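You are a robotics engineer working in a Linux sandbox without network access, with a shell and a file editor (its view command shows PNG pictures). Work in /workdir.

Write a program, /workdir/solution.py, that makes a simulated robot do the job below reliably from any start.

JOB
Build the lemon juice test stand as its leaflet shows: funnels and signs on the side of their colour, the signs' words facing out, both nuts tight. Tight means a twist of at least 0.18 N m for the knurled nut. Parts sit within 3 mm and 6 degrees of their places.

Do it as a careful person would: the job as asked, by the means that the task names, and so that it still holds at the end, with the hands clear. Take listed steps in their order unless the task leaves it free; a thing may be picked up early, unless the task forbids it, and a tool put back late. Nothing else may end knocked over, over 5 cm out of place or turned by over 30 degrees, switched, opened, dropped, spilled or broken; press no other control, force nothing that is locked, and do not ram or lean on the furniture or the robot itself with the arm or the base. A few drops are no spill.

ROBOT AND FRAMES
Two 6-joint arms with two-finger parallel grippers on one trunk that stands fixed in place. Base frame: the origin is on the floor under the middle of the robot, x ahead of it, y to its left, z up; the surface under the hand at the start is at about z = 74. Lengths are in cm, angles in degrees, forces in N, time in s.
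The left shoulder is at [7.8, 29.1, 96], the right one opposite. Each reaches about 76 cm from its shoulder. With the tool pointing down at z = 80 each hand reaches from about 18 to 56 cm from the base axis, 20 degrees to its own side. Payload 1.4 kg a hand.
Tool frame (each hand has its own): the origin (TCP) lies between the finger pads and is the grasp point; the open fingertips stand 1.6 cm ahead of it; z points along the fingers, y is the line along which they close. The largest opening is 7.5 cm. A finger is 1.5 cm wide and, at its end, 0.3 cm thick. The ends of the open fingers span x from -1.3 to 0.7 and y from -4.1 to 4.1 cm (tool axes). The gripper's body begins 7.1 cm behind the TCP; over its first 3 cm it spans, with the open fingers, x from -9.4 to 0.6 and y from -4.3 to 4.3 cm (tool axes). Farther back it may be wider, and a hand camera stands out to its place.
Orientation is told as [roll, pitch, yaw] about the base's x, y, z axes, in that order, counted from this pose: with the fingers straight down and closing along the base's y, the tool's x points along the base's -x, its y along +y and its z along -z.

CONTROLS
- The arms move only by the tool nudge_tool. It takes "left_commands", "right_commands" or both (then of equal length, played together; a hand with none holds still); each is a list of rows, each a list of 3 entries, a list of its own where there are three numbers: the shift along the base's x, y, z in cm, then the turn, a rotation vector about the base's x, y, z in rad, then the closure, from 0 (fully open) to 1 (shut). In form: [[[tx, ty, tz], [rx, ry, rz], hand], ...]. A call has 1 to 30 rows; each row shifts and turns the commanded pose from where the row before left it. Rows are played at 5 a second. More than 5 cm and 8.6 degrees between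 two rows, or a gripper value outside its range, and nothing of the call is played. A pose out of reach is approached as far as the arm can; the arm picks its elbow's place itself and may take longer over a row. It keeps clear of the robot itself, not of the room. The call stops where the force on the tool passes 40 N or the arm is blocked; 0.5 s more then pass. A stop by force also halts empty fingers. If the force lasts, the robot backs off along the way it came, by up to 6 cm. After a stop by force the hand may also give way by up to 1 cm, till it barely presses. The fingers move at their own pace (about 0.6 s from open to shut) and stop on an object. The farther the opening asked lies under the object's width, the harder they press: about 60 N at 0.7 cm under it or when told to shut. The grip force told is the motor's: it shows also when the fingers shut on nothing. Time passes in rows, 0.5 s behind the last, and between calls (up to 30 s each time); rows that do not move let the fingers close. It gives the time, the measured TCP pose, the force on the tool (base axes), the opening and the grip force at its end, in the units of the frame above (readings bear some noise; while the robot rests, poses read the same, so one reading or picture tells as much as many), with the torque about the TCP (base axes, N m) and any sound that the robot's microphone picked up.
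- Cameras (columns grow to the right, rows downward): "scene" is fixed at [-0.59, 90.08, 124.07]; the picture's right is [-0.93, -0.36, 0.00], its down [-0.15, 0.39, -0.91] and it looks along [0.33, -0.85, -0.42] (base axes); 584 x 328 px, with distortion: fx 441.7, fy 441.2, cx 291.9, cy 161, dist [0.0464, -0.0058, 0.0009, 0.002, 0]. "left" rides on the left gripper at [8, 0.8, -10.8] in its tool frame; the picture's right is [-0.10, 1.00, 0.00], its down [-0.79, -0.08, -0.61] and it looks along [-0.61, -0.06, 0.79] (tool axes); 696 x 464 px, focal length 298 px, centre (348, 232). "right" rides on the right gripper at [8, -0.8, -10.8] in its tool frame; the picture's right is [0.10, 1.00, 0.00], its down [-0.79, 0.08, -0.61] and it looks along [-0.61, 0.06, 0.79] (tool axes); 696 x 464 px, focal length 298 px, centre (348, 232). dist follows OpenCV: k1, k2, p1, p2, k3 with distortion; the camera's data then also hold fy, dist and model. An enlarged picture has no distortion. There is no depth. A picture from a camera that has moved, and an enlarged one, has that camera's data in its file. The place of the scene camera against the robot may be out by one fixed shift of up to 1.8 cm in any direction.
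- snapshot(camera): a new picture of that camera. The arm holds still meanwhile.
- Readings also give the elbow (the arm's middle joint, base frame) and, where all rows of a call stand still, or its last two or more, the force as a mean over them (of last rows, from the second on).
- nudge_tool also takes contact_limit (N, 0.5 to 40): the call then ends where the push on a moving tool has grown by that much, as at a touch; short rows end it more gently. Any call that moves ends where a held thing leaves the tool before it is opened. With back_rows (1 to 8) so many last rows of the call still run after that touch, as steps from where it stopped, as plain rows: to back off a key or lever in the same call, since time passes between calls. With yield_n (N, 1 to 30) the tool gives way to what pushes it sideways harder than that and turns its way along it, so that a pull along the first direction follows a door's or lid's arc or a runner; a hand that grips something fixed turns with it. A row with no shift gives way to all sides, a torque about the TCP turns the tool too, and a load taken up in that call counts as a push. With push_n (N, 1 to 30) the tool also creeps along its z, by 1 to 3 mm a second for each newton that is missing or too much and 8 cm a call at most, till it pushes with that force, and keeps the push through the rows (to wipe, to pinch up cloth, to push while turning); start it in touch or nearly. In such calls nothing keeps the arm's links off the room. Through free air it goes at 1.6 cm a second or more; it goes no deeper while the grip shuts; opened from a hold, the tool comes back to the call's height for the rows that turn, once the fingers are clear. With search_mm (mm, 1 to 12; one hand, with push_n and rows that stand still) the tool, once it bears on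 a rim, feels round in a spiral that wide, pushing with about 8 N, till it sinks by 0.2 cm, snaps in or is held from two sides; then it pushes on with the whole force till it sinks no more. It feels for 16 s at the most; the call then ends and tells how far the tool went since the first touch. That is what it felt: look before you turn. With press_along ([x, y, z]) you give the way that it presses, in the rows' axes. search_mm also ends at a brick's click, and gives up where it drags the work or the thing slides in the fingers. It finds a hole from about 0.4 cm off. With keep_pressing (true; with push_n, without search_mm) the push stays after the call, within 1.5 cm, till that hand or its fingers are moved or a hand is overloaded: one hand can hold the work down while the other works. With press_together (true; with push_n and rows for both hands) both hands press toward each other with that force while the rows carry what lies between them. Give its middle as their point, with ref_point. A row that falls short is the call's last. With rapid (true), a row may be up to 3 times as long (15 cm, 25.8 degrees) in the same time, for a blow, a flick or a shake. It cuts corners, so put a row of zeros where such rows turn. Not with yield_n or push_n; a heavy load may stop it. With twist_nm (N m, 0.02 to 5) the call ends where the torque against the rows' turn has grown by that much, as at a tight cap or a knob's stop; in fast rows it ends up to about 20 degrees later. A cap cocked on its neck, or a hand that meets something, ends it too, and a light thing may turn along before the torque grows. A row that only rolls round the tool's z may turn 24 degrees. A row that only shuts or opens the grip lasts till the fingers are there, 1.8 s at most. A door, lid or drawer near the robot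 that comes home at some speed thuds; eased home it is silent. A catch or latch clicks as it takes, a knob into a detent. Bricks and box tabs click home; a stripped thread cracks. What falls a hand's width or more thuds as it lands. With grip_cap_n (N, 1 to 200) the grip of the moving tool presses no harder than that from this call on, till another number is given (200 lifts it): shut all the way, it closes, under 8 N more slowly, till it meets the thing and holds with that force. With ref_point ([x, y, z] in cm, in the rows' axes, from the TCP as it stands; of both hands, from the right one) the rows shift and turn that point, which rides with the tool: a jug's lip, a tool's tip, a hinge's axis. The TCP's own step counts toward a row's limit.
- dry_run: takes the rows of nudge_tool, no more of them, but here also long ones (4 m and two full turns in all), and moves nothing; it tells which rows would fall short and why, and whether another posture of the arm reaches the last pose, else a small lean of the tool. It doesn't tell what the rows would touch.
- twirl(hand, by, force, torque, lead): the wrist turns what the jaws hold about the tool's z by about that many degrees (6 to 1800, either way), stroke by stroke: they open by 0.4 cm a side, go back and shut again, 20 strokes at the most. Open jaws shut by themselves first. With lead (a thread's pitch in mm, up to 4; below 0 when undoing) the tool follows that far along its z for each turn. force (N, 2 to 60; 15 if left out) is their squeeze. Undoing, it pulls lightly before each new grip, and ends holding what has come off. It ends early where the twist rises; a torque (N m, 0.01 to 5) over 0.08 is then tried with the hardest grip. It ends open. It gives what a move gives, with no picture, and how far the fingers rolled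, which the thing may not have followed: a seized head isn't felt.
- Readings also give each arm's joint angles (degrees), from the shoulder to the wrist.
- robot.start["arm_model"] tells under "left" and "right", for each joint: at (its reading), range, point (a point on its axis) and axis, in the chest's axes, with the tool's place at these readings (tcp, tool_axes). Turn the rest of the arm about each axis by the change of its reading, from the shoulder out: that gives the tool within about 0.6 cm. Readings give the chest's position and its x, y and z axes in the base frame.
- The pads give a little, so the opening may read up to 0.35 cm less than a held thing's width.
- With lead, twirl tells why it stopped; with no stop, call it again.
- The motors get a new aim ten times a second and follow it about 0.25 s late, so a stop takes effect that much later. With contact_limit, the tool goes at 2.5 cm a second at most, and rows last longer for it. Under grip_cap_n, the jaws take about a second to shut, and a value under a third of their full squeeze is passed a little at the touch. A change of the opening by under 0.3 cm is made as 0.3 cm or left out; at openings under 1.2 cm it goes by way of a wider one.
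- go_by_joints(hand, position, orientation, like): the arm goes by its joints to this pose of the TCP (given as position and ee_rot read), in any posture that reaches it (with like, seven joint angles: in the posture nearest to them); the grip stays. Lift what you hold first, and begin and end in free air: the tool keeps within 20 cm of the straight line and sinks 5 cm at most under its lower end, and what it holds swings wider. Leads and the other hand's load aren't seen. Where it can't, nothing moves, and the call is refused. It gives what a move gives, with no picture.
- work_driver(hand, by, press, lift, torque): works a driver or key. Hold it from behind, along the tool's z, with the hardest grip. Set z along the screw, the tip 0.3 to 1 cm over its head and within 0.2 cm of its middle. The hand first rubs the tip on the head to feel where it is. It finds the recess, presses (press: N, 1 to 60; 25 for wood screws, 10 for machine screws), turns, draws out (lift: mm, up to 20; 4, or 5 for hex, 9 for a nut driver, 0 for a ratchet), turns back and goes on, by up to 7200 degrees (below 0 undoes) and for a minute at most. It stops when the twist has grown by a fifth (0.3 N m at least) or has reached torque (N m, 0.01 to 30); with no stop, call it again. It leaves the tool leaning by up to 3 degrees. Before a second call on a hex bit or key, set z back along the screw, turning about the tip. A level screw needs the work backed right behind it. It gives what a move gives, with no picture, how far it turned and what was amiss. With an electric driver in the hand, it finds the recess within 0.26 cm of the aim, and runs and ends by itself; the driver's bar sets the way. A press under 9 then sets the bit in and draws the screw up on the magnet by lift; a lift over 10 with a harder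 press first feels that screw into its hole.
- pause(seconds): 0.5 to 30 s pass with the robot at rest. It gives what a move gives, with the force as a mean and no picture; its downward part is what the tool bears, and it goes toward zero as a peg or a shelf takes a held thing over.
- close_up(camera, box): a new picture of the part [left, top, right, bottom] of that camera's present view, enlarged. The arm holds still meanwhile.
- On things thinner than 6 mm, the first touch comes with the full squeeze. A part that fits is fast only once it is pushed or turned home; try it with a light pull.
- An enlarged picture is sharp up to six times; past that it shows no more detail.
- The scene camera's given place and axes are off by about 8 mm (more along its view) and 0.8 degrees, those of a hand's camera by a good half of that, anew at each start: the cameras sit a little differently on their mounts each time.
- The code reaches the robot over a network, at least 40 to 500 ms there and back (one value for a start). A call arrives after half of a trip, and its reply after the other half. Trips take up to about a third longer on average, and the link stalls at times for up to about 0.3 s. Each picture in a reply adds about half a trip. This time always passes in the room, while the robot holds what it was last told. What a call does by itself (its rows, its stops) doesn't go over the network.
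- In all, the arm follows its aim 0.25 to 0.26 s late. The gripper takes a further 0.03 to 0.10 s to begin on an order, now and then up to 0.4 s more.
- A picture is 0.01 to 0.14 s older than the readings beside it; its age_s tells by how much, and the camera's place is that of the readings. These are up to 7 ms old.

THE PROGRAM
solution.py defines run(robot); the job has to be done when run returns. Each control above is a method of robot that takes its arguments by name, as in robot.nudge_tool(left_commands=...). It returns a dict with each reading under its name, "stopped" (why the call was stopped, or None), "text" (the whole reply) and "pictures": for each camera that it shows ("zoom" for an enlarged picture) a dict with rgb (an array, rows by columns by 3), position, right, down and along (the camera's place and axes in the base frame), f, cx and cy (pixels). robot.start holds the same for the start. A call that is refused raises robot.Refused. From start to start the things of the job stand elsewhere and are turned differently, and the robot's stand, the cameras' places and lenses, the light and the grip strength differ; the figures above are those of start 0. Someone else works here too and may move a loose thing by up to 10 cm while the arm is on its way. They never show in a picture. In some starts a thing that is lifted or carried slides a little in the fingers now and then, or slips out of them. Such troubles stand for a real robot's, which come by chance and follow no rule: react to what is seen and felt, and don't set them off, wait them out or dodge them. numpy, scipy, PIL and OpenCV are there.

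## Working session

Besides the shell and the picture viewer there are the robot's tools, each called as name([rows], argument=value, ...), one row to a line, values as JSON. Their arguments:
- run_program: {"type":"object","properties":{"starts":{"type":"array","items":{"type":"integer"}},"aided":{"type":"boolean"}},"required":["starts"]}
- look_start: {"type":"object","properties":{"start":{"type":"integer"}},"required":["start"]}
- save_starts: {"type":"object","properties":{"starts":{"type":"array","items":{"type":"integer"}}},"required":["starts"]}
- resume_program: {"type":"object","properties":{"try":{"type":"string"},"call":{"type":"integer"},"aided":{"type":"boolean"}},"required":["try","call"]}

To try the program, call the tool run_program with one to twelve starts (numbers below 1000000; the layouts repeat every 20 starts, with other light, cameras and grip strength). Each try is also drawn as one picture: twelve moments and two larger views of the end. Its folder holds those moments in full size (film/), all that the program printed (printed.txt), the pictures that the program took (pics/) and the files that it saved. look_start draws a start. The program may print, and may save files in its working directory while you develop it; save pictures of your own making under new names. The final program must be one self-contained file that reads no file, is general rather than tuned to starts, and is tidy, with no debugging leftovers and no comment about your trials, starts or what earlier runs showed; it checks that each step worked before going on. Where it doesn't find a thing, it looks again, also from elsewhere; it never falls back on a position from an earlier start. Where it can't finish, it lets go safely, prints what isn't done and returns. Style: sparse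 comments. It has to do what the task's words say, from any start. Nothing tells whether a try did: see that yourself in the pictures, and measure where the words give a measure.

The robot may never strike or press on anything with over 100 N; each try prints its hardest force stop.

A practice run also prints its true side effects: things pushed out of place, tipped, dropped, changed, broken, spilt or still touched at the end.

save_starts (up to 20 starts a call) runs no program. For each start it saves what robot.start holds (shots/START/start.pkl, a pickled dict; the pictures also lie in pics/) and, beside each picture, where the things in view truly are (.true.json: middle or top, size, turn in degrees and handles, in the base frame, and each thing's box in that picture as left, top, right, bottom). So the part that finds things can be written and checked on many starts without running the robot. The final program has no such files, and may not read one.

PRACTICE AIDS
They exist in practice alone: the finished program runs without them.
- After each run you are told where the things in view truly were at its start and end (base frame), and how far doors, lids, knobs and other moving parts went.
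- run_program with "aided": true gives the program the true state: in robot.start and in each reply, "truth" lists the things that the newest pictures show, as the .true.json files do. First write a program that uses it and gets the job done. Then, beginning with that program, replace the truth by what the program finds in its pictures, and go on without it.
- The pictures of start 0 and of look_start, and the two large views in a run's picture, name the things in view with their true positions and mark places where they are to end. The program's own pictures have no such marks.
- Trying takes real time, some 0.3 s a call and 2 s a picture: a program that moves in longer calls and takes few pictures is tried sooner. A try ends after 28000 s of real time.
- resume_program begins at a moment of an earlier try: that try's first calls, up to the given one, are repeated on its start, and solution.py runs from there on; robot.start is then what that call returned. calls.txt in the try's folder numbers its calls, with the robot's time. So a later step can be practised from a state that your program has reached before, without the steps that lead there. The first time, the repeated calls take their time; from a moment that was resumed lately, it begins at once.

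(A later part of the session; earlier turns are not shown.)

```bash
cd /workdir && grep -v 'held\|trim\|came\|base' runs/027*/say.txt | sed "s/, ('knurled nut', \[23.8, 7.9, 74.8\], 1.0, 0)//" | cut -c1-170 | sed -n '/bridge 0/,$p' | head -100
```

```text
227.5 121 bridge 0 [('left', 7, [43.87,  3.87]))]
    see bridge 0.45 0.15 151 [ 0.1   0.17  0.15 -0.13  0.01  0.94]
    found again [29.78 -1.47]
249.8 130 bridge 0 [('left', 7, [43.87,  3.87]))]
    see bridge 0.84 0.69 151 [ 0.05 -0.24  0.32 -1.18  0.06  0.22]
    width 5.55
    aside 0.82 0.71 377 [ 0.04 -0.17 -0.31  2.21  0.42  0.3 ]
    aside 0.82 0.7 386 [-0.   -0.13 -0.21  2.4   0.56  0.33]
    probe 2.2 [-0.   -0.02  1.72  0.45  0.58  0.13]
    down [ 0.14 -0.08  0.07  0.44  0.51  0.19]
    aside 0.83 0.69 328 [ 0.17 -0.01  0.02  2.37  0.32  0.31]
    seen [ 0.19 -0.03 -0.06  0.12  0.59  0.23]
    TRUE [('funnel bridge', [45.1, 3.7, 87.0], -100.0, 0)]
    see bridge 0.81 0.79 143 [-0.08 -0.    0.01 -1.13  0.19 -0.27]
    result [ -0.04   0.01  -0.03   0.65   0.04 179.67]
CK 165 bridge 305.8 98
305.8 166 nut -1 [('left', 0, [46.22, 16.29]))]
    see nut 0.84 0.77 83 [ 0.18 -0.05 -0.12  0.08  0.13  0.  ]
    width 2.51
    probe 0.4 [-0.01  0.   -0.1  -0.15  0.88  0.08]
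    down [ 0.04  0.   -0.05 -0.14  0.85  0.08]
    seen [-0.05 -0.01 -0.07  0.55  0.54  0.21]
    TRUE [('knurled nut', [47.4, 15.9, 89.0], -23.0, 1)]
    see nut 0.79 0.69 84 [-0.16  0.12 -0.01 -0.1   0.03 -0.  ]
    result [  -0.23    0.08   -0.01   -0.42   -0.29 -179.78]
left 180.0 75.0 180
    see nut 0.85 0.77 83 [ 0.15  0.04  0.04  0.07  0.08 -0.  ]
   gap [-0.06 -0.01  0.53]
    TRUE [('knurled nut', [47.3, 16.0, 89.0], -23.0, 0)]
    see nut 0.86 0.77 84 [-0.03 -0.14 -0.06 -0.08  0.06  0.  ]
   gap [-0.05  0.    0.55]
    TRUE [('knurled nut', [47.3, 16.0, 89.0], -23.0, 0)]
stroke 0 179 2.51 [0.07, 0.04, 0.06] [ 0.11  0.23 -0.21]
stroke 1 179 2.53 [0.07, 0.12, 0.07] [-0.12  0.04  0.17]
stroke 2 179 2.53 [0.07, 0.1, 0.1] [-0.04  0.05  0.21]
    see nut 0.86 0.78 84 [ 0.1   0.16  0.04 -0.01  0.02  0.  ]
   gap [-0.02  0.19  0.41]
    TRUE [('knurled nut', [47.4, 16.0, 88.8], 159.0, 0)]
stroke 3 179 2.54 [0.06, 0.09, 0.09] [-0.17 -0.02  0.23]
stroke 4 179 2.54 [0.06, 0.07, 0.08] [-0.09 -0.05  0.21]
stroke 5 179 2.54 [0.09, 0.11, 0.12] [-0.03 -0.07  0.2 ]
    see nut 0.83 0.73 84 [-0.02  0.01  0.02 -0.03  0.   -0.  ]
   gap [-0.04  0.06  0.25]
    TRUE [('knurled nut', [47.3, 16.0, 88.7], -16.0, 0)]
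stroke 6 179 2.54 [0.13, 0.07, 0.1] [-0.03 -0.06  0.13]
stroke 7 179 2.54 [0.07, 0.08, 0.09] [-0.03 -0.14  0.22]
stroke 8 179 2.53 [0.06, 0.1, 0.09] [-0.18 -0.18  0.27]
    see nut 0.81 0.69 84 [ 0.04 -0.02 -0.02 -0.06 -0.02  0.  ]
   gap [0.04 0.04 0.1 ]
    TRUE [('knurled nut', [47.4, 16.0, 88.5], 173.0, 0)]
stroke 9 179 2.5 [0.05, 0.08, 0.1] [-0.09 -0.13  0.25]
stroke 10 179 2.37 [0.08, 0.07, 0.12] [-0.12 -0.07  0.25]
stroke 11 178 2.37 [-0.05, 0.08, 0.13] [0.02 0.14 0.24]
    see nut 0.85 0.76 84 [-0.01 -0.01  0.05  0.01  0.01 -0.  ]
   gap [0.09 0.01 0.01]
    TRUE [('knurled nut', [47.3, 16.0, 88.4], 9.0, 0)]
   STOP 273 stopped in row 11 (left hand): the torque grew by the amount asked; the commanded pose is now the measured one
stroke 12 54 2.38 [0.05, -0.05, 0.02] [ 0.06 -0.28  0.29]
    see nut 0.81 0.72 84 [-0.03 -0.01 -0.04 -0.07 -0.01  0.  ]
   gap [0.1  0.   0.01]
    TRUE [('knurled nut', [47.3, 16.0, 88.4], -43.0, 0)]
   STOP 280 stopped in row 10 (left hand): the torque grew by the amount asked; the commanded pose is now the measured one
final 15 0.12 7.0 [0.11, -0.08, 0.08] [0.   0.02 0.01 0.   0.   0.  ]
    TRUE [('marble slab', [44.0, 4.0, 75.1], -101.0, 0), ('knurled nut', [47.4, 16.1, 88.4], -43.0, 0)]
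final 15 0.2 39.0 [0.02, 0.0, 0.18] [-0.8   1.91 -1.2   1.09  0.07  1.89]
    TRUE [('marble slab', [44.0, 4.0, 75.1], -101.0, 0), ('knurled nut', [47.4, 16.1, 88.4], -46.0, 0)]
final 15 0.3 38.8 [-0.01, -0.06, 0.19] [-0.82  1.82 -0.99  0.87  0.08  2.09]
    TRUE [('marble slab', [44.0, 4.0, 75.1], -101.0, 0), ('knurled nut', [47.4, 16.1, 88.4], -48.0, 0)]
   STOP 300 stopped in row 19 (left hand): the torque grew by the amount asked; the commanded pose is now the measured one
final 25 0.3 16.4 [0.06, -0.04, 0.16] [0.   0.02 0.01 0.   0.   0.  ]
    TRUE [('marble slab', [44.0, 4.0, 75.1], -101.0, 0), ('knurled nut', [47.3, 16.1, 88.4], -50.0, 0)]
final 25 0.45 38.1 [-0.06, 0.06, 0.31] [-0.76  2.21 -1.86  1.29  0.08  2.81]
    TRUE [('marble slab', [44.0, 4.0, 75.1], -101.0, 0), ('knurled nut', [47.4, 16.0, 88.4], -53.0, 0)]
final 60 0.6 34.3 [-0.01, 0.03, 0.87] [-1.11  2.11 -1.52  0.98  0.07  6.23]
    TRUE [('marble slab', [44.0, 4.0, 75.1], -101.0, 0), ('knurled nut', [47.4, 16.1, 88.4], -69.0, 0)]
final 60 0.9 35.4 [-0.06, -0.06, 0.74] [-1.    1.57 -0.67  0.55 -0.83  5.28]
    TRUE [('marble slab', [44.0, 4.0, 75.1], -101.0, 0), ('knurled nut', [47.3, 16.0, 88.4], -70.0, 0)]
final 60 1.3 36.1 [-0.12, 0.01, 0.6] [-0.92  1.8  -0.77  0.56 -1.03  4.64]
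    TRUE [('marble slab', [44.0, 4.0, 75.1], -101.0, 0), ('knurled nut', [47.4, 16.1, 88.4], -72.0, 0)]
```

```bash
cd /workdir && wc -l src/*.py dev/*.py && cat src/a_geom.py src/b_arm.py
```

```text
   138 src/a_geom.py
   272 src/b_arm.py
   177 src/c_shapes.py
   173 src/d_vision.py
   154 src/e_room.py
   104 src/f_calib.py
   178 src/g_find.py
   152 src/h_plan.py
    76 src/i_survey.py
   216 src/j_hands.py
    80 src/k_job.py
    68 dev/an.py
   115 dev/base.py
    20 dev/e1.py
    25 dev/e2.py
    16 dev/e3.py
    29 dev/e4.py
    33 dev/e5.py
    30 dev/e6.py
    35 dev/e7.py
    13 dev/e8.py
    17 dev/g1.py
    31 dev/g2.py
    48 dev/g3.py
    14 dev/g4.py
    33 dev/g5.py
   115 dev/lab.py
    30 dev/n1.py
    76 dev/rec.py
    26 dev/t1.py
     9 dev/t2.py
    28 dev/t3.py
  2531 total
"""Builds the lemon juice test stand with two soft arms and their hand cameras.

Lengths are in cm and angles in degrees; poses are 4x4 matrices in the base frame.
"""
import itertools

import cv2
import numpy as np
from scipy import ndimage
from scipy.linalg import eigh
from scipy.optimize import least_squares
from scipy.spatial import ConvexHull
from scipy.spatial.transform import Rotation

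TABLE = 74.0
X, Y, Z = 0, 1, 2


class Trouble(Exception):
    """A step did not work out."""


class NoWay(Trouble):
    """A move can't be made; the arm has not stirred."""


# ---------------------------------------------------------------- geometry

def turn(axis, angle):
    a = np.radians(np.asarray(angle, float))
    T = np.tile(np.eye(4), a.shape + (1, 1))
    i, j = (axis + 1) % 3, (axis + 2) % 3
    T[..., i, i] = T[..., j, j] = np.cos(a)
    T[..., j, i], T[..., i, j] = np.sin(a), -np.sin(a)
    return T


def shift(x=0.0, y=0.0, z=0.0):
    p = np.stack(np.broadcast_arrays(x, y, z), -1)
    T = np.tile(np.eye(4), p.shape[:-1] + (1, 1))
    T[..., :3, 3] = p
    return T


def standing(x, y, z=TABLE, yaw=0.0):
    return shift(x, y, z) @ turn(Z, yaw)


def inv(T):
    return np.linalg.inv(T)


def apply(T, points):
    return np.asarray(points, float) @ np.swapaxes(T[..., :3, :3], -1, -2) + (
        T[:3, 3] if T.ndim == 2 else T[..., None, :3, 3])


def moved(T, step):
    """T shifted by step[:3] and turned about its own origin by step[3:], in base axes."""
    step = np.asarray(step, float)
    out = np.tile(T, step.shape[:-1] + (1, 1))
    out[..., :3, :3] = Rotation.from_rotvec(np.radians(step[..., 3:])).as_matrix() @ T[:3, :3]
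    out[..., :3, 3] += step[..., :3]
    return out


def step_to(A, B):
    spin = Rotation.from_matrix(B[..., :3, :3] @ np.swapaxes(A[..., :3, :3], -1, -2))
    return np.concatenate([B[..., :3, 3] - A[..., :3, 3], np.degrees(spin.as_rotvec())], -1)


def norm(v):
    return np.linalg.norm(v, axis=-1)


def wrap(angle, period=360.0):
    return (angle + period / 2) % period - period / 2


def yaw_of(T):
    return np.degrees(np.arctan2(T[..., 1, 0], T[..., 0, 0]))


def lean_of(T):
    return np.degrees(np.arccos(np.clip(T[..., 2, 2], -1, 1)))


def upright(T):
    return standing(*T[:3, 3], yaw_of(T))


def pointing(heading, tilt):
    """Tool pointing down, its tip swung forward by tilt along the heading."""
    return turn(Z, heading) @ turn(Y, 180 - np.asarray(tilt, float))


def ring(r, z, n=16, x=0.0, y=0.0):
    a = np.linspace(0, 2 * np.pi, n, endpoint=False)
    return np.stack([x + r * np.cos(a), y + r * np.sin(a), np.full(n, float(z))], 1)


class Solid:
    """A convex body, for hiding things from a camera and for keeping clear of."""

    def __init__(self, corners):
        self.corners = np.asarray(corners, float)
        hull = ConvexHull(self.corners)
        self.planes = np.unique(hull.equations.round(4), axis=0)
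        self.middle = self.corners.mean(0)
        self.radius = norm(self.corners - self.middle).max()

    def distance(self, points):
        return (points @ self.planes[:, :3].T + self.planes[:, 3]).max(-1)

    def hides(self, eye, points, slack):
        at_eye = self.planes[:, :3] @ eye + self.planes[:, 3] - slack
        rate = (points - eye) @ self.planes[:, :3].T
        t = -at_eye / np.where(np.abs(rate) < 1e-9, 1e-9, rate)
        enter = np.where(rate < 0, t, 0).max(-1)
        leave = np.where(rate >= 0, t, 1).min(-1)
        return enter < np.minimum(leave, 1)

    def skin(self, spacing):
        low, high = self.corners.min(0), self.corners.max(0)
        axes = [np.linspace(a, b, int((b - a) / spacing) + 2) for a, b in zip(low, high)]
        grid = np.stack(np.meshgrid(*axes), -1).reshape(-1, 3)
        d = self.distance(grid)
        return np.concatenate([grid[(d < 1e-3) & (d > -0.6 * spacing)], self.corners])


def block(xs, ys, zs):
    return Solid(list(itertools.product(xs, ys, zs)))


def drum(*profile):
    return Solid(np.concatenate([ring(r, z) for r, z in profile]))


# ---------------------------------------------------------------- the arms

JOINT_LOW = np.array([-140, -85, 5, -87, -87, -117.0])
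JOINT_HIGH = np.array([140, 115, 172, 87, 87, 117.0])
UPPER_ARM, FOREARM, FOREARM_BEND = 26.4, np.hypot(6, 24.5), np.degrees(np.arctan2(6, 24.5))
WRIST_TO_TCP = shift(4.4, 0, 16.63)
FULL_OPENING = 7.5
FRICTION = np.array([0.65, 0.5, 1.06, 1.15, 1.25, 1.0])
SWING_PLAY, GEAR_GIVE = 0.18, 0.06
STIFFNESS = np.array([80, 80, 80, 10, 10, 10.0])
PULSE_SLOPE = 1.8


def chain(side, q):
    """Frames of the elbow, the pitch joint, the wrist and the tool."""
    q = np.moveaxis(np.asarray(q, float), -1, 0)
    elbow = shift(6, 30 * side, 96) @ turn(Z, q[0]) @ shift(2) @ turn(Y, q[1]) @ shift(z=UPPER_ARM)
    pitch = elbow @ turn(Y, q[2]) @ shift(-6, 0, 24.5)
    wrist = pitch @ turn(Y, q[3]) @ shift(z=7.4) @ turn(X, q[4])
    return elbow, pitch, wrist, wrist @ turn(Z, q[5]) @ WRIST_TO_TCP


def forward(side, q):
    return chain(side, q)[-1]


def inverse(side, T):
    """Joint angles for a tool pose; NaN where it is out of reach."""
    w = (T @ inv(WRIST_TO_TCP))[..., :3, 3] - [6, 30 * side, 96]
    swing = np.degrees(np.arctan2(w[..., 1], w[..., 0]))
    M = turn(Z, -swing) @ T
    pitch = np.degrees(np.arctan2(M[..., 0, 2], M[..., 2, 2])) % 360
    lean = np.degrees(np.arcsin(np.clip(-M[..., 1, 2], -1, 1)))
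    roll = yaw_of(turn(X, -lean) @ turn(Y, -pitch) @ M)
    x = np.hypot(w[..., 0], w[..., 1]) - 2 - 7.4 * np.sin(np.radians(pitch))
    z = w[..., 2] - 7.4 * np.cos(np.radians(pitch))
    c = (x * x + z * z - UPPER_ARM ** 2 - FOREARM ** 2) / (2 * UPPER_ARM * FOREARM)
    e = np.arccos(np.where(np.abs(c) <= 1, c, np.nan))
    shoulder = np.degrees(np.arctan2(x, z) - np.arctan2(FOREARM * np.sin(e), UPPER_ARM + FOREARM * np.cos(e)))
    elbow = np.degrees(e) + FOREARM_BEND
    return np.stack([swing, shoulder, elbow, pitch - shoulder - elbow, lean, roll], -1)


def jacobian(side, q, point=np.eye(4)):
    return step_to(forward(side, q) @ point, forward(side, q + 0.01 * np.eye(6)) @ point).T / 0.01


def leeway(q):
    """Degrees left to the nearest joint limit, or to the stretched elbow."""
    room = np.minimum(q - JOINT_LOW, JOINT_HIGH - q).min(-1)
    return np.nan_to_num(np.minimum(room, (q[..., 2] - FOREARM_BEND - 6) / 2), nan=-99.0)


def loading(q):
    """Friction and sag of each joint as angles; both grow with the weight that it bears."""
    a = np.radians(np.cumsum(q[1:4]))
    wrist = (0.089 + 0.067 * np.cos(np.radians(q[4]))) * np.sin(a[2])
    elbow = wrist + 0.55 * np.sin(a[1] - 0.24)
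    shoulder = elbow + 0.9 * np.sin(a[0])
    return FRICTION + [0, 1.25 * abs(shoulder), 0, 4 * abs(wrist), 0, 0], np.array([0, -0.35 * shoulder, -0.3 * elbow, 0, 0, 0])


def paces(count, ramp=5):
    """Steps, as shares of the top speed, that ease in and out."""
    k = np.arange(count) + 0.5
    return np.minimum(1, np.minimum(k, count - k) / ramp)


class Arm:
    """One arm: its readings, its calibration and moves that allow for the joints' friction."""

    def __init__(self, robot, name):
        self.robot, self.name = robot, name
        self.side = s = 1 if name == "left" else -1
        self.mount = shift(8.0, 0.77 * s, -10.77)
        axes = [[-0.0972 * s, 0.9953, -0.001], [-0.7866, -0.077 * s, -0.6126], [-0.6098, -0.0596 * s, 0.7903]]
        self.mount[:3, :3] = Rotation.from_matrix(np.transpose(axes)).as_matrix()
        self.errors = np.zeros(15)
        self.gain, self.bias = np.ones(6), np.zeros(6)
        self.threshold = np.full((2, 6), 1.35)
        self.load = None
        self.read(robot.start, stopped=True)
        self.opening = FULL_OPENING

    def read(self, reply, stopped):
        """Joint angles, sharpened by the finer reading of the tool's place and freed of the gears' play."""
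        j, s = reply[self.name + "_joint angles"], -self.side
        q = np.array([s * j[0], j[1], j[3], j[4], s * (j[5] - 90), s * j[6]])
        T = shift(*reply[self.name + "_position"])
        T[:3, :3] = Rotation.from_euler("xyz", reply[self.name + "_ee_rot"], degrees=True).as_matrix()
        weight = 1 / np.array([0.012] * 3 + [0.04] * 3)
        A = np.vstack([jacobian(self.side, q) * weight[:, None], np.eye(6) / 0.035])
        b = np.r_[step_to(forward(self.side, q), T @ turn(Y, 180)) * weight, np.zeros(6)]
        q = q + np.linalg.lstsq(A, b, rcond=None)[0]
        if stopped:
            self.command = q
        strain = self.command - q - loading(q)[1]
        self.q = q - np.r_[np.clip(2 * strain[0], -SWING_PLAY, SWING_PLAY), GEAR_GIVE * strain[1:]]
        self.width = reply[self.name + "_grip_width"]

    def tool_at(self, q, errors=None):
        """errors: six joint offsets, the shift of the arm's foot, six for the camera's mount."""
        errors = self.errors if errors is None else errors
        return shift(*errors[6:9]) @ forward(self.side, q + errors[:6])

    def camera_mount(self, errors=None):
        return moved(self.mount, (self.errors if errors is None else errors)[9:])

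    def joints(self, T):
        return inverse(self.side, shift(*-self.errors[6:9]) @ T) - self.errors[:6]

    @property
    def friction(self):
        return self.gain * loading(self.q)[0]

    @property
    def sag(self):
        return self.bias + loading(self.q)[1]

    @property
    def rest(self):
        """A command that strains nothing but keeps the swing joint's play taken up."""
        return self.q + self.sag + np.eye(6)[0] * np.copysign(0.65 * self.friction[0], self.command[0] - self.q[0])

    @property
    def tool(self):
        return self.tool_at(self.q)

    def rows(self, commands):
        commands = np.vstack([self.command, commands])
        commands[1:] = np.clip(commands[1:], JOINT_LOW, JOINT_HIGH)
        commands[1:, 2] = np.maximum(commands[1:, 2], FOREARM_BEND + 2)
        T = forward(self.side, commands)
        self.command = commands[-1]
        closure = float(np.clip(1 - self.opening / FULL_OPENING, 0, 1))
        return [[d[:3].tolist(), np.radians(d[3:]).tolist(), closure] for d in step_to(T[:-1], T[1:])]

    def send(self, commands, **options):
        return send({self: commands}, **options)

    def with_lead(self, path):
        """Commands that run ahead of each joint by as much as its friction holds it back."""
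        commands, last, way = [], self.q.copy(), np.zeros(6)
        lead = self.command - self.q
        way[0] = np.copysign(0.65, lead[0])
        for q in path:
            going = np.abs(q - last) > 0.12
            way = np.where(going, np.sign(q - last), way)
            last = np.where(going, q, last)
            friction, sag = loading(q)
            lead = lead + np.clip(self.bias + sag + way * self.gain * friction - lead, -1.6, 1.6)
            commands.append(q + lead)
        self.way = way
        return np.array(commands)

    def learn(self, travelled):
        clear = np.abs(travelled) > 0.6
        miss = np.clip(self.command - self.q - self.way * self.friction - self.sag, -0.4, 0.4) * clear
        self.bias[1:] = np.clip(self.bias + 0.15 * miss, -0.4, 0.4)[1:]
        self.gain = np.clip(self.gain + 0.15 * miss * self.way, 0.6, 1.5)

    def timed(self, corners, speed):
        """Rows along a joint path, easing in and out; speed is the top step in cm a row."""
        corners = np.vstack([self.q, corners])
        fine = np.concatenate([np.linspace(a, b, 6)[1:] for a, b in zip(corners[:-1], corners[1:])])
        fine = np.vstack([self.q, fine])
        T = forward(self.side, fine)
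        d = step_to(T[:-1], T[1:])
        length = np.maximum.reduce([norm(d[:, :3]), 0.65 * norm(d[:, 3:]), 0.5 * np.abs(np.diff(fine, axis=0)).max(1)])
        s = np.r_[0, np.cumsum(length + 1e-6)]
        calls = int(s[-1] / (25 * speed)) + 1
        count = next(n for n in range(4, 31) if paces(n).sum() * speed * calls >= s[-1])
        t = np.cumsum(np.tile(paces(count), calls))
        t *= s[-1] / t[-1]
        return np.stack([np.interp(t, s, fine[:, j]) for j in range(6)], 1)

    def follow(self, corners, speed=3.2, free=True, **options):
        path = self.timed(corners, speed)
        before = path[max(0, len(path) - 5)] if len(path) > 5 else self.q.copy()
        reply = self.send(self.with_lead(path), **options)
        if free and not reply["stopped"]:
            self.learn(path[-1] - before)
        return reply

    def straight(self, A, B):
        d = step_to(A, B)
        n = int(max(norm(d[:3]), 0.3 * norm(d[3:])) / 1.0) + 1
        return self.joints(moved(A, np.linspace(0, 1, n + 1)[1:, None] * d))

    def line(self, T, speed=1.2, **options):
        path = self.straight(self.tool, T)
        if not np.isfinite(path).all():
            raise Trouble("a pose is out of reach")
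        return self.follow(path, speed, **options)

    def pulse(self, step):
        """Jerks each joint of the wrist just hard enough to slip by its small step."""
        way, before = np.sign(step), self.q.copy()
        rest = np.where(way, self.rest + step / 2, self.command)
        which = (way > 0).astype(int), np.arange(6)
        self.send([rest, rest + way * self.threshold[which] * self.friction + PULSE_SLOPE * step, rest])
        made = way * (self.q - before)
        short = np.clip(PULSE_SLOPE * (np.abs(step) - made), -0.5, 0.5) + 0.1 * (made < 0.02)
        self.threshold[which] = np.clip(self.threshold[which] + 0.45 * short * np.abs(way), 0.6, 2.4)

    def steps_to(self, goal, point, tolerance, radius):
        """Steps of the shoulder and the wrist that bring a point riding with the tool to the goal."""
        weight = 1 / np.array([tolerance, tolerance, 0.01, 2.0, 2.0, min(3.0, np.degrees(tolerance / radius))])
        J = jacobian(self.side, self.q, point) * weight[:, None]
        miss = step_to(self.tool @ point, goal) * weight
        options = []
        for wrist in itertools.product((0, 1), repeat=3):
            A = J * (0, 1, 0, *wrist)
            step = np.linalg.solve(A.T @ A + 0.01 * np.eye(6), A.T @ miss)
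            options.append((norm(miss - A @ step) ** 2 + 1.0 * sum(wrist), step))
        return min(options, key=lambda option: option[0])[1]

    def trim(self, goal, point, tolerance=0.035, tries=7, radius=3.0):
        """Sets the wrist so that the shoulder alone would bring the point to the goal."""
        self.relax()
        for _ in range(tries):
            step = self.steps_to(goal, point, tolerance, radius) * [0, 0, 0, 1, 1, 1]
            if not step.any():
                break
            self.pulse(np.clip(step, -0.9, 0.9))
        say('     trim', _, step_to(self.tool @ point, goal)) #dev

    def sink(self, depth, point):
        """Lowers by the shoulder alone; with the other joints at rest, friction can't bend the path."""
        angle = -depth / jacobian(self.side, self.q, point)[2, 1]
        lead = self.q[1] + self.sag[1] + np.sign(angle) * self.friction[1]
        commands = np.tile(self.command, (5, 1))
        commands[:, 1] = lead + angle * np.linspace(0, 1, 5)
        return self.send(commands)

    def bracing(self, force, point, q=None):
        """How far the joints must be commanded past their place for a point of the tool to exert a force."""
        J = jacobian(self.side, self.q if q is None else q, point)
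        return np.degrees(np.degrees(J[:3]).T @ force / 100 / STIFFNESS)

    def wiggle(self, force, point, rows=8, strength=1.3):
        """Presses down while the wrist shakes off its friction."""
        push = self.bracing(np.array([0, 0, -force]), point)
        push[1:3] += np.sign(push[1:3]) * self.friction[1:3]
        k = np.arange(rows)[:, None]
        shake = np.hstack([np.zeros((rows, 3)), np.cos(k * np.pi / 2 + np.array([0, 1, 0.5]) * np.pi / 2)])
        fade = np.minimum(1, (rows - 1 - k) / 2)
        return self.send(self.rest + push * np.minimum(1, (k + 1) / 3) + strength * fade * shake * self.friction)

    def relax(self):
        return self.send([self.rest])

    def grip(self, opening, force=None):
        self.opening = opening
        return self.send([self.command], **({} if force is None else {"grip_cap_n": force}))


def send(commands, **options):
    """Plays joint commands on one arm or both; a stop leaves each arm commanded where it stands."""
    count = max(len(c) for c in commands.values())
    padded = {arm: np.vstack([c, np.tile(c[-1], (count - len(c), 1))]) for arm, c in commands.items()}
    robot = next(iter(commands)).robot
    for start in range(0, count, 30):
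        rows = {arm.name + "_commands": arm.rows(c[start:start + 30]) for arm, c in padded.items()}
        reply = robot.nudge_tool(**rows, **options)
        for arm in commands:
            arm.read(reply, reply["stopped"])
        if reply["stopped"]:
            break
    return reply
```

```bash
cd /workdir && cat src/c_shapes.py src/d_vision.py
```

```text
# ---------------------------------------------------------------- shapes of the parts and of the hand

def edge(a, b, n, inset=0.1):
    """Edge samples: rows of a point and the direction of the edge there."""
    a, b = np.array(a, float), np.array(b, float)
    inset = min(inset, 0.5 / norm(b - a))
    points = a + np.linspace(inset, 1 - inset, n)[:, None] * (b - a)
    return np.hstack([points, np.tile((b - a) / norm(b - a), (n, 1))])


def frame(hx, hy, z, counts, x=0.0, y=0.0):
    c = [(x - hx, y - hy, z), (x + hx, y - hy, z), (x + hx, y + hy, z), (x - hx, y + hy, z)]
    return np.vstack([edge(c[i], c[(i + 1) % 4], counts[i % 2]) for i in range(4)])


def uprights(hx, hy, z0, z1, n, x=0.0, y=0.0):
    return np.vstack([edge((x + i * hx, y + j * hy, z0), (x + i * hx, y + j * hy, z1), n)
                      for i in (-1, 1) for j in (-1, 1)])


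def circle(r, z, n, x=0.0, y=0.0):
    return np.hstack([ring(r, z, n, x, y), ring(1, 0, n)[:, [1, 0, 2]] * [-1, 1, 0]])


def grid(xs, ys, zs):
    return np.array(list(itertools.product(xs, ys, zs)), float)


class Shape:
    """A part with its origin in the middle of its foot. flanks are round walls, as (r0, z0, r1, z1);
    spots are places that show its colour; it looks the same after a turn by period (0: any turn)."""

    def __init__(self, solids, edges, spots, flanks=(), period=0):
        self.solids, self.edges, self.spots = solids, np.vstack(edges), spots
        self.flanks, self.period = flanks, period
        corners = np.vstack([s.corners for s in solids])
        self.height, self.radius = corners[:, 2].max(), norm(corners[:, :2]).max()
        self.skin = np.vstack([s.skin(1.3) for s in solids])

    def outline(self, eye):
        found = [self.edges]
        for r0, z0, r1, z1 in self.flanks:
            c = (r0 + (r1 - r0) / (z1 - z0) * (eye[2] - z0)) / max(norm(eye[:2]), 1e-6)
            if abs(c) < 0.95:
                for a in np.arctan2(eye[1], eye[0]) + np.arccos(c) * np.array([1, -1]):
                    u = np.array([np.cos(a), np.sin(a)])
                    found.append(edge([*r0 * u, z0], [*r1 * u, z1], int(2.5 * np.hypot(z1 - z0, r1 - r0)) + 1))
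        return np.vstack(found)


SLAB_TOP, SLOT_X, SLOT_Y, SOCKET_X, RING_X, ROW_Y = 2.2, 10.8, -4.2, 12.5, 5.2, 1.0
POST_WOOD, POST_TOP, BRIDGE_TOP, FUNNEL_TOP, NUT_TOP = 11.8, 14.0, 1.2, 5.4, 1.6
CONE_PROFILE = [(2.2, 0), (2.25, 1.5), (2.05, 2.8), (1.45, 4.1), (0.5, 5.1)]


def make_shapes():
    both = (-1, 1)
    slab = Shape(
        [block((-14.8, 14.8), (-6, 6), (0, SLAB_TOP))],
        [frame(14.8, 6, SLAB_TOP, (36, 14))]
        + [frame(2.86, 0.26, SLAB_TOP, (9, 1), s * SLOT_X, SLOT_Y) for s in both]
        + [frame(0.945, 0.945, SLAB_TOP, (4, 4), s * SOCKET_X, ROW_Y) for s in both]
        + [circle(r, SLAB_TOP, 28, s * RING_X, ROW_Y) for s in both for r in (2.675, 2.13)],
        grid((-13.8, -9.5, -1.5, 1.5, 9.5, 13.8), (-5.3, -2, 4.8), [SLAB_TOP]), period=360)
    bridge = Shape(
        [block((-14.2, 14.2), (-2.8, 2.8), (0, BRIDGE_TOP))],
        [frame(14.19, 2.79, z, (40, 12)) for z in (0, BRIDGE_TOP)]
        + [circle(r, BRIDGE_TOP, n, s * x, 0) for s in both for r, x, n in ((1.89, RING_X, 32), (0.355, SOCKET_X, 12))],
        grid((-13.5, -11, -8.5, -2, 0, 2, 8.5, 11, 13.5), (-2.1, 0, 2.1), [BRIDGE_TOP]), period=180)
    sign = Shape(
        [block((-2.8, 2.8), (-0.2, 0.2), (0, 4.6))],
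        [frame(2.8, 0.18, 4.58, (12, 0)), uprights(2.8, 0.15, 0.1, 4.6, 14), frame(2.8, 0.2, 0.08, (12, 0))],
        np.vstack([grid((-2.4, -1.2, 0, 1.2, 2.4), [0], (1.5, 4.3)), grid((-2.5, 2.5), [0], (2.4, 3.4))]), period=360)
    post = Shape(
        [block((-0.9, 0.9), (-0.9, 0.9), (0, POST_WOOD)), drum((0.3, POST_WOOD), (0.3, 13.85), (0.2, POST_TOP))],
        [uprights(0.895, 0.895, 0.1, POST_WOOD, 16), frame(0.895, 0.895, POST_WOOD, (4, 4)), frame(0.9, 0.9, 0.1, (5, 5)),
         circle(0.2, POST_TOP + 0.02, 8)],
        grid([0], [0], np.linspace(3.5, 11, 10)), [(0.293, POST_WOOD, 0.293, 13.85)], 90)
    glass = Shape(
        [drum((1.87, 0), (2.2, 7.6))],
        [circle(2.2, 7.6, 40), circle(1.95, 7.6, 30), circle(1.87, 0, 36)]
        + [circle(1.87 + 0.043 * z, z, 12) for z in (1.6, 2.64, 3.68, 4.72)],
        np.vstack([ring(1.2, z, 5) for z in (1.2, 3, 5, 6.8)]), [(1.87, 0, 2.2, 7.6)])
    nut = Shape(
        [drum((0.8, 0), (1.22, 0.3), (1.22, NUT_TOP))],
        [circle(1.21, NUT_TOP, 36), circle(0.341, NUT_TOP, 20), circle(1.22, 0.3, 36)],
        np.vstack([ring(0.8, NUT_TOP, 8), ring(0.6, 0.5, 4)]), [(1.26, 0.3, 1.26, NUT_TOP)])
    funnel = Shape(
        [drum((1.8, 0), (1.8, 2)), drum((1.8, 2), (4.25, 4.2), (4.25, FUNNEL_TOP)),
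         block((-0.65, 0.65), (-6.15, -4.1), (4.3, FUNNEL_TOP))],
        [circle(4.25, FUNNEL_TOP, 48), circle(3.9, FUNNEL_TOP, 36), circle(4.25, 4.2, 36), circle(1.8, 0, 28),
         frame(0.65, 0.95, FUNNEL_TOP, (4, 6), 0, -5.2), frame(0.65, 0.95, 4.3, (4, 6), 0, -5.2)],
        ring(3.4, 5.0, 14), [(1.8, 0, 1.8, 2), (1.8, 2, 4.25, 4.2)], 360)
    sieve = Shape(
        [drum((3.8, 0), (4.3, 1.0), (4.3, 1.29)), block((-0.68, 0.68), (-0.68, 0.68), (1, 3.2))],
        [circle(4.3, 1.29, 56), circle(3.54, 1.29, 40), frame(0.506, 0.506, 3.2, (4, 4)),
         uprights(0.68, 0.68, 1.3, 3.0, 5)],
        np.vstack([ring(3.9, 1.29, 12), ring(1.8, 0.5, 6)]), period=90)
    cone = Shape(
        [drum(*CONE_PROFILE, (0.1, 5.4))], [circle(2.2, 0, 48)],
        np.vstack([ring(1.6, 1, 6), ring(1.3, 3, 6), ring(0.3, 4.6, 2)]),
        [(*a, *b) for a, b in zip(CONE_PROFILE, CONE_PROFILE[1:])])
    rack = Shape(
        [block((-8.5, 8.5), (-5, 5), (0, 2.4))], [frame(8.5, 5, 2.4, (20, 12)), frame(8.5, 5, 0, (20, 12))],
        grid([0], [0], [2.4]), period=360)
    return dict(slab=slab, bridge=bridge, sign=sign, post=post, glass=glass, nut=nut,
                funnel=funnel, sieve=sieve, cone=cone, rack=rack)


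def joined(*placed):
    """One shape out of several, given as (kind, offset)."""
    solids = [Solid(s.corners + offset) for kind, offset in placed for s in SHAPES[kind].solids]
    return Shape(solids, [SHAPES[kind].edges + np.r_[offset, 0, 0, 0] for kind, offset in placed], None, period=360)


SHAPES = make_shapes()
SHAPES["frame"] = joined(("slab", np.zeros(3)), *(("post", np.array([s * SOCKET_X, ROW_Y, SLAB_TOP - 1.6])) for s in (-1, 1)))


def finger_back(z):
    return -0.67 - 0.95 * (1.6 - z)


def finger_thickness(z):
    return np.interp(z, (-7.1, -6, -1, 1.6), (2.4, 2.2, 0.6, 0.25))


def finger_solid(z0, z1, s):
    return Solid([(x, s * y, z) for z in (z0, z1) for x in (finger_back(z), 0.6) for y in (0, finger_thickness(z))])


FINGERS = {s: [finger_solid(1.6, -1, s), finger_solid(-1, -7.1, s)] for s in (-1, 1)}
PALM = block((-9.4, 0.8), (-5.5, 5.5), (-13, -7))
WRIST = block((-8.4, -0.4), (-4, 4), (-24, -13))


def hand_solids(T, opening):
    return [(PALM, T), (WRIST, T)] + [(f, T @ shift(y=s * opening / 2)) for s in (-1, 1) for f in FINGERS[s]]


def finger_edges(opening):
    """The outline of both fingertips as the hand's own camera sees it."""
    found = []
    for s in (-1, 1):
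        y = s * (opening / 2 + 0.12)
        found += [edge((finger_back(1.6), y, 1.6), (finger_back(-2), y, -2), 14),
                  edge((finger_back(1.6), y, 1.6), (0.6, y, 1.6), 6, 0.2),
                  edge((0.6, y, 1.6), (0.6, y + s * 0.25, 1.6), 4, 0.35),
                  edge((0.6, y + s * 0.25, 1.6), (0.6, y + s * 0.6, -1), 12)]
    return np.vstack(found)


def hand_balls(side, opening):
    """Balls (x, y, z, radius, 1 for the fingers' ends) that fill the hand and its camera."""
    balls = []
    for z in (1.5, 0.7, -0.2, -1.2, -2.4, -3.8, -5.3):
        half = finger_thickness(z) / 2
        for x in np.linspace(0.6 - half, finger_back(z) + half, 2 if z > 1 else 3 if z > -2 else 4):
            balls += [(x, s * (opening / 2 + half), z, half, z > -2) for s in (-1, 1)]
    balls += [(x, y, z, 1.6, 0) for x in (-7.8, -5.5, -3.2, -0.9) for y in (-4.2, -1.4, 1.4, 4.2) for z in (-8.7, -11.2)]
    balls += [(-4.4, 0, z, 4, 0) for z in (-13.5, -17)]
    balls += [(8.6, 0.8 * side, -11.6, 1.8, 0)] + [(8.6 - d, 0.8 * side, -11.6 - 0.45 * d, 0.9, 0) for d in (2, 4, 6, 8)]
    return np.array(balls)


class Part:
    def __init__(self, kind, pose, colour=None):
        self.kind, self.pose, self.colour = kind, pose, colour or kind
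        self.shape = SHAPES[kind]
        self.name = f"{colour} {kind}" if colour else kind
        self.seat = None
        self.done = False

    def solids(self, pose=None):
        return [(s, self.pose if pose is None else pose) for s in self.shape.solids]


# ---------------------------------------------------------------- fitting shapes to pictures

def sample(image, uv):
    uv = np.asarray(uv, np.float32)
    flat = uv.reshape(-1, 2)
    padded = np.resize(flat, (-(-len(flat) // 1000), 1000, 2))
    out = cv2.remap(image, padded, None, cv2.INTER_LINEAR, borderMode=cv2.BORDER_REPLICATE)
    return out.reshape((-1,) + image.shape[2:])[:len(flat)].reshape(uv.shape[:-1] + image.shape[2:])


class Eye:
    """A hand's camera at some pose."""
    f, centre, size = 298.0, np.array([347.5, 231.5]), np.array([696, 464])

    def __init__(self, pose):
        self.set_pose(pose)

    def set_pose(self, pose):
        self.pose, self.inverse, self.eye = pose, inv(pose), pose[:3, 3]

    def project(self, points):
        p = apply(self.inverse, points)
        return p[..., :2] / np.maximum(p[..., 2:], 0.5) * self.f + self.centre

    def inside(self, uv, border=3):
        return ((uv > border) & (uv < self.size - 1 - border)).all(-1)

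    def sees(self, points, solids, slack=-0.15):
        seen = np.ones(len(points), bool)
        for solid, T in solids:
            back = inv(T)
            seen &= ~solid.hides(apply(back, self.eye), apply(back, points), -slack)
        return seen

    def scale(self, point):
        return self.f / norm(point - self.eye)


class View(Eye):
    """A picture of a hand's camera, with the place it was taken from."""

    def __init__(self, picture, arm, hands):
        super().__init__(arm.tool @ arm.camera_mount())
        self.rgb, self.size = picture["rgb"], np.array(picture["rgb"].shape[1::-1])
        self.f, self.centre = picture["f"], np.array([picture["cx"], picture["cy"]]) - 0.5
        self.arm, self.posture, self.hands = arm, arm.q, hands

    def smooth(self):
        return cv2.GaussianBlur(self.rgb.astype(np.float32), (0, 0), 0.7)


class Fit:
    """Finds the pose at which a shape's edges lie on the edges in some views.

    The pose may depart from the guess by spread @ z, with z of unit variance.
    """

    def __init__(self, shape, guess, spread, views, others=(), search=True):
        self.shape, self.guess, self.views = shape, guess, views
        self.spread = np.diag(spread) if np.ndim(spread) == 1 else spread
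        self.blockers = [list(others) + v.hands for v in views]
        self.images = [v.smooth() for v in views]
        starts = [(np.zeros(6), 2)] + [(z, 0) for z in (self.search() if search else [])]
        self.match, self.weakest, self.z, self.count, self.doubt = max(
            (self.refine(*start) for start in starts), key=lambda fit: fit[0] + 0.5 * fit[1] - 0.003 * fit[2] @ fit[2])
        self.pose = self.pose_at(self.z)
        self.good = self.weakest > 0.33 and self.count > 15

    def pose_at(self, z):
        return moved(self.guess, z @ self.spread.T)

    def samples(self, T):
        """For each view, the visible edge samples in the shape's frame."""
        found = []
        for view, blockers in zip(self.views, self.blockers):
            eye = apply(inv(T), view.eye)
            E = self.shape.outline(eye)
            for solid in self.shape.solids:
                E = E[~solid.hides(eye, E[:, :3], -0.04)]
            P = apply(T, E[:, :3])
            found.append(E[view.inside(view.project(P), 5) & view.sees(P, blockers, -0.1)])
        return found

    @staticmethod
    def across(view, T, E):
        u = view.project(apply(T, E[:, :3]))
        t = view.project(apply(T, E[:, :3] + 0.01 * E[:, 3:])) - u
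        t /= norm(t)[..., None] + 1e-12
        return u, t[..., ::-1] * [1, -1]

    def search(self):
        rng = np.random.default_rng(0)
        sets = [(v, E[::len(E) // 70 + 1]) for v, E in zip(self.views, self.samples(self.guess)) if len(E) > 8]
        if not sets:
            return []
        maps = [self.edge_maps(v) for v, _ in sets]
        zs = np.vstack([np.zeros(6), rng.normal(size=(2500, 6)) * 1.15])
        for blur, keep in ((2.6, 40), (1.6, 12), (0.9, 1)):
            poses, score = self.pose_at(zs), 0
            for (view, E), (zoom, layers) in zip(sets, maps):
                u, n = self.across(view, poses, E)
                layer = np.round(np.arctan2(n[..., 1], n[..., 0]) * 8 / np.pi).astype(int) % 8
                soft = cv2.GaussianBlur(cv2.dilate(layers, np.ones((3, 3)), iterations=int(blur)), (0, 0), blur)
                pixel = np.clip(np.round((u + 0.5) * zoom - 0.5), 0, np.array(soft.shape[1::-1]) - 1).astype(int)
                score = score + soft[pixel[..., 1], pixel[..., 0], layer].sum(1)
            score = score / sum(len(E) for _, E in sets) - 0.003 * (zs ** 2).sum(1)
            best = zs[np.argsort(-score)[:keep]]
            jitter = min(0.4, 0.09 * blur / np.abs(self.spread[:3]).max())
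            zs = np.vstack([best, best[rng.integers(keep, size=1200)] + rng.normal(size=(1200, 6)) * jitter])
        return best

    def edge_maps(self, view):
        zoom = min(1.0, 10 / view.scale(self.guess[:3, 3]))
        image = cv2.resize(view.smooth(), None, fx=zoom, fy=zoom, interpolation=cv2.INTER_AREA)
        gy, gx = np.gradient(np.log(image + 15), axis=(0, 1))
        xx, xy, yy = (gx * gx).sum(-1), (gx * gy).sum(-1), (gy * gy).sum(-1)
        strength, way = np.sqrt(xx + yy), np.arctan2(2 * xy, xx - yy)
        facing = np.maximum(np.cos(way[..., None] - np.arange(8, dtype=np.float32) * np.float32(np.pi / 4)), 0)
        return zoom, (strength ** 2 / (strength ** 2 + 0.06 ** 2))[..., None] * facing

    def nearest_edges(self, image, u, n, reach):
        s = np.arange(-reach - 1, reach + 1.01, 0.5)
        along = n[:, ::-1] * [1, -1]
        line = sum(sample(image, (u + k * along)[:, None] + s[:, None] * n[:, None]) for k in (-2, -0.7, 0.7, 2)) / 4
        step = norm(line[:, 2:] - line[:, :-2])
        contrast = step / (norm(line[:, 1:-1]) + 25)
        s, rows = s[1:-1], np.arange(len(u))
        peak = (step[:, 1:-1] >= step[:, :-2]) & (step[:, 1:-1] >= step[:, 2:])
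        worth = np.sqrt(contrast[:, 1:-1]) * np.exp(-(s[1:-1] / reach) ** 2) * peak
        i = worth.argmax(1) + 1
        a, b, c = step[rows, i - 1], step[rows, i], step[rows, i + 1]
        offset = s[i] + 0.25 * np.clip((a - c) / np.minimum(a - 2 * b + c, -1e-6), -1, 1)
        strength = contrast[rows, i] * (worth.max(1) > 0)
        return offset, strength ** 2 / (strength ** 2 + 0.02 ** 2)

    def refine(self, z, skip):
        """From a start near the answer: the share of edges that match, their number, z and its doubt."""
        for width in (0.3, 0.22, 0.15, 0.1, 0.07, 0.07)[skip:]:
            poses = self.pose_at(z + np.vstack([np.zeros(6), 1e-3 * np.eye(6)]))
            rows = []
            for view, image, E in zip(self.views, self.images, self.samples(poses[0])):
                if len(E):
                    u, n = self.across(view, poses, E)
                    scale = view.scale(poses[0, :3, 3])
                    reach = max(width * scale, 1.5 + 8 * width)
                    offset, weight = self.nearest_edges(image, u[0], n[0], reach)
                    slope = ((u[1:] - u[0]) * n[0]).sum(-1).T / 1e-3
                    noise = np.hypot(0.5, 0.015 * scale)
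                    rows.append(np.column_stack([slope / noise, offset / noise, weight, np.full(len(E), reach / noise / 4)]))
            if not rows:
                return 0.0, 0.0, z, 0, np.full(6, np.inf)
            rows = np.vstack(rows)
            A, b, weight, soft = rows[:, :6], rows[:, 6], rows[:, 7], rows[:, 8]
            dz = np.zeros(6)
            for _ in range(5):
                w = 0.3 * weight / (1 + ((b - A @ dz) / soft) ** 2)
                H = A.T @ (A * w[:, None]) + np.eye(6)
                dz = np.linalg.solve(H, A.T @ (w * b) - z)
            z = z + dz
        hits = weight * np.exp(-0.5 * ((b - A @ dz) / 1.5) ** 2)
        weakest = eigh(A.T @ (A * hits[:, None]) + 10 * np.eye(6), A.T @ A + 10 * np.eye(6))[0][0]
        return hits.mean(), weakest, z, len(rows), np.sqrt(np.diag(self.spread @ np.linalg.inv(H) @ self.spread.T))


def spread_in(frame_pose, pose, sigmas):
    """A spread given along the axes of, and about the origin of, another frame."""
    R, arm = frame_pose[:3, :3], pose[:3, 3] - frame_pose[:3, 3]
    L = np.zeros((6, 6))
    L[:3, :3], L[3:, 3:] = R, R
    L[:3, 3:] = np.radians(np.cross(R.T, arm).T)
    return L * sigmas
```

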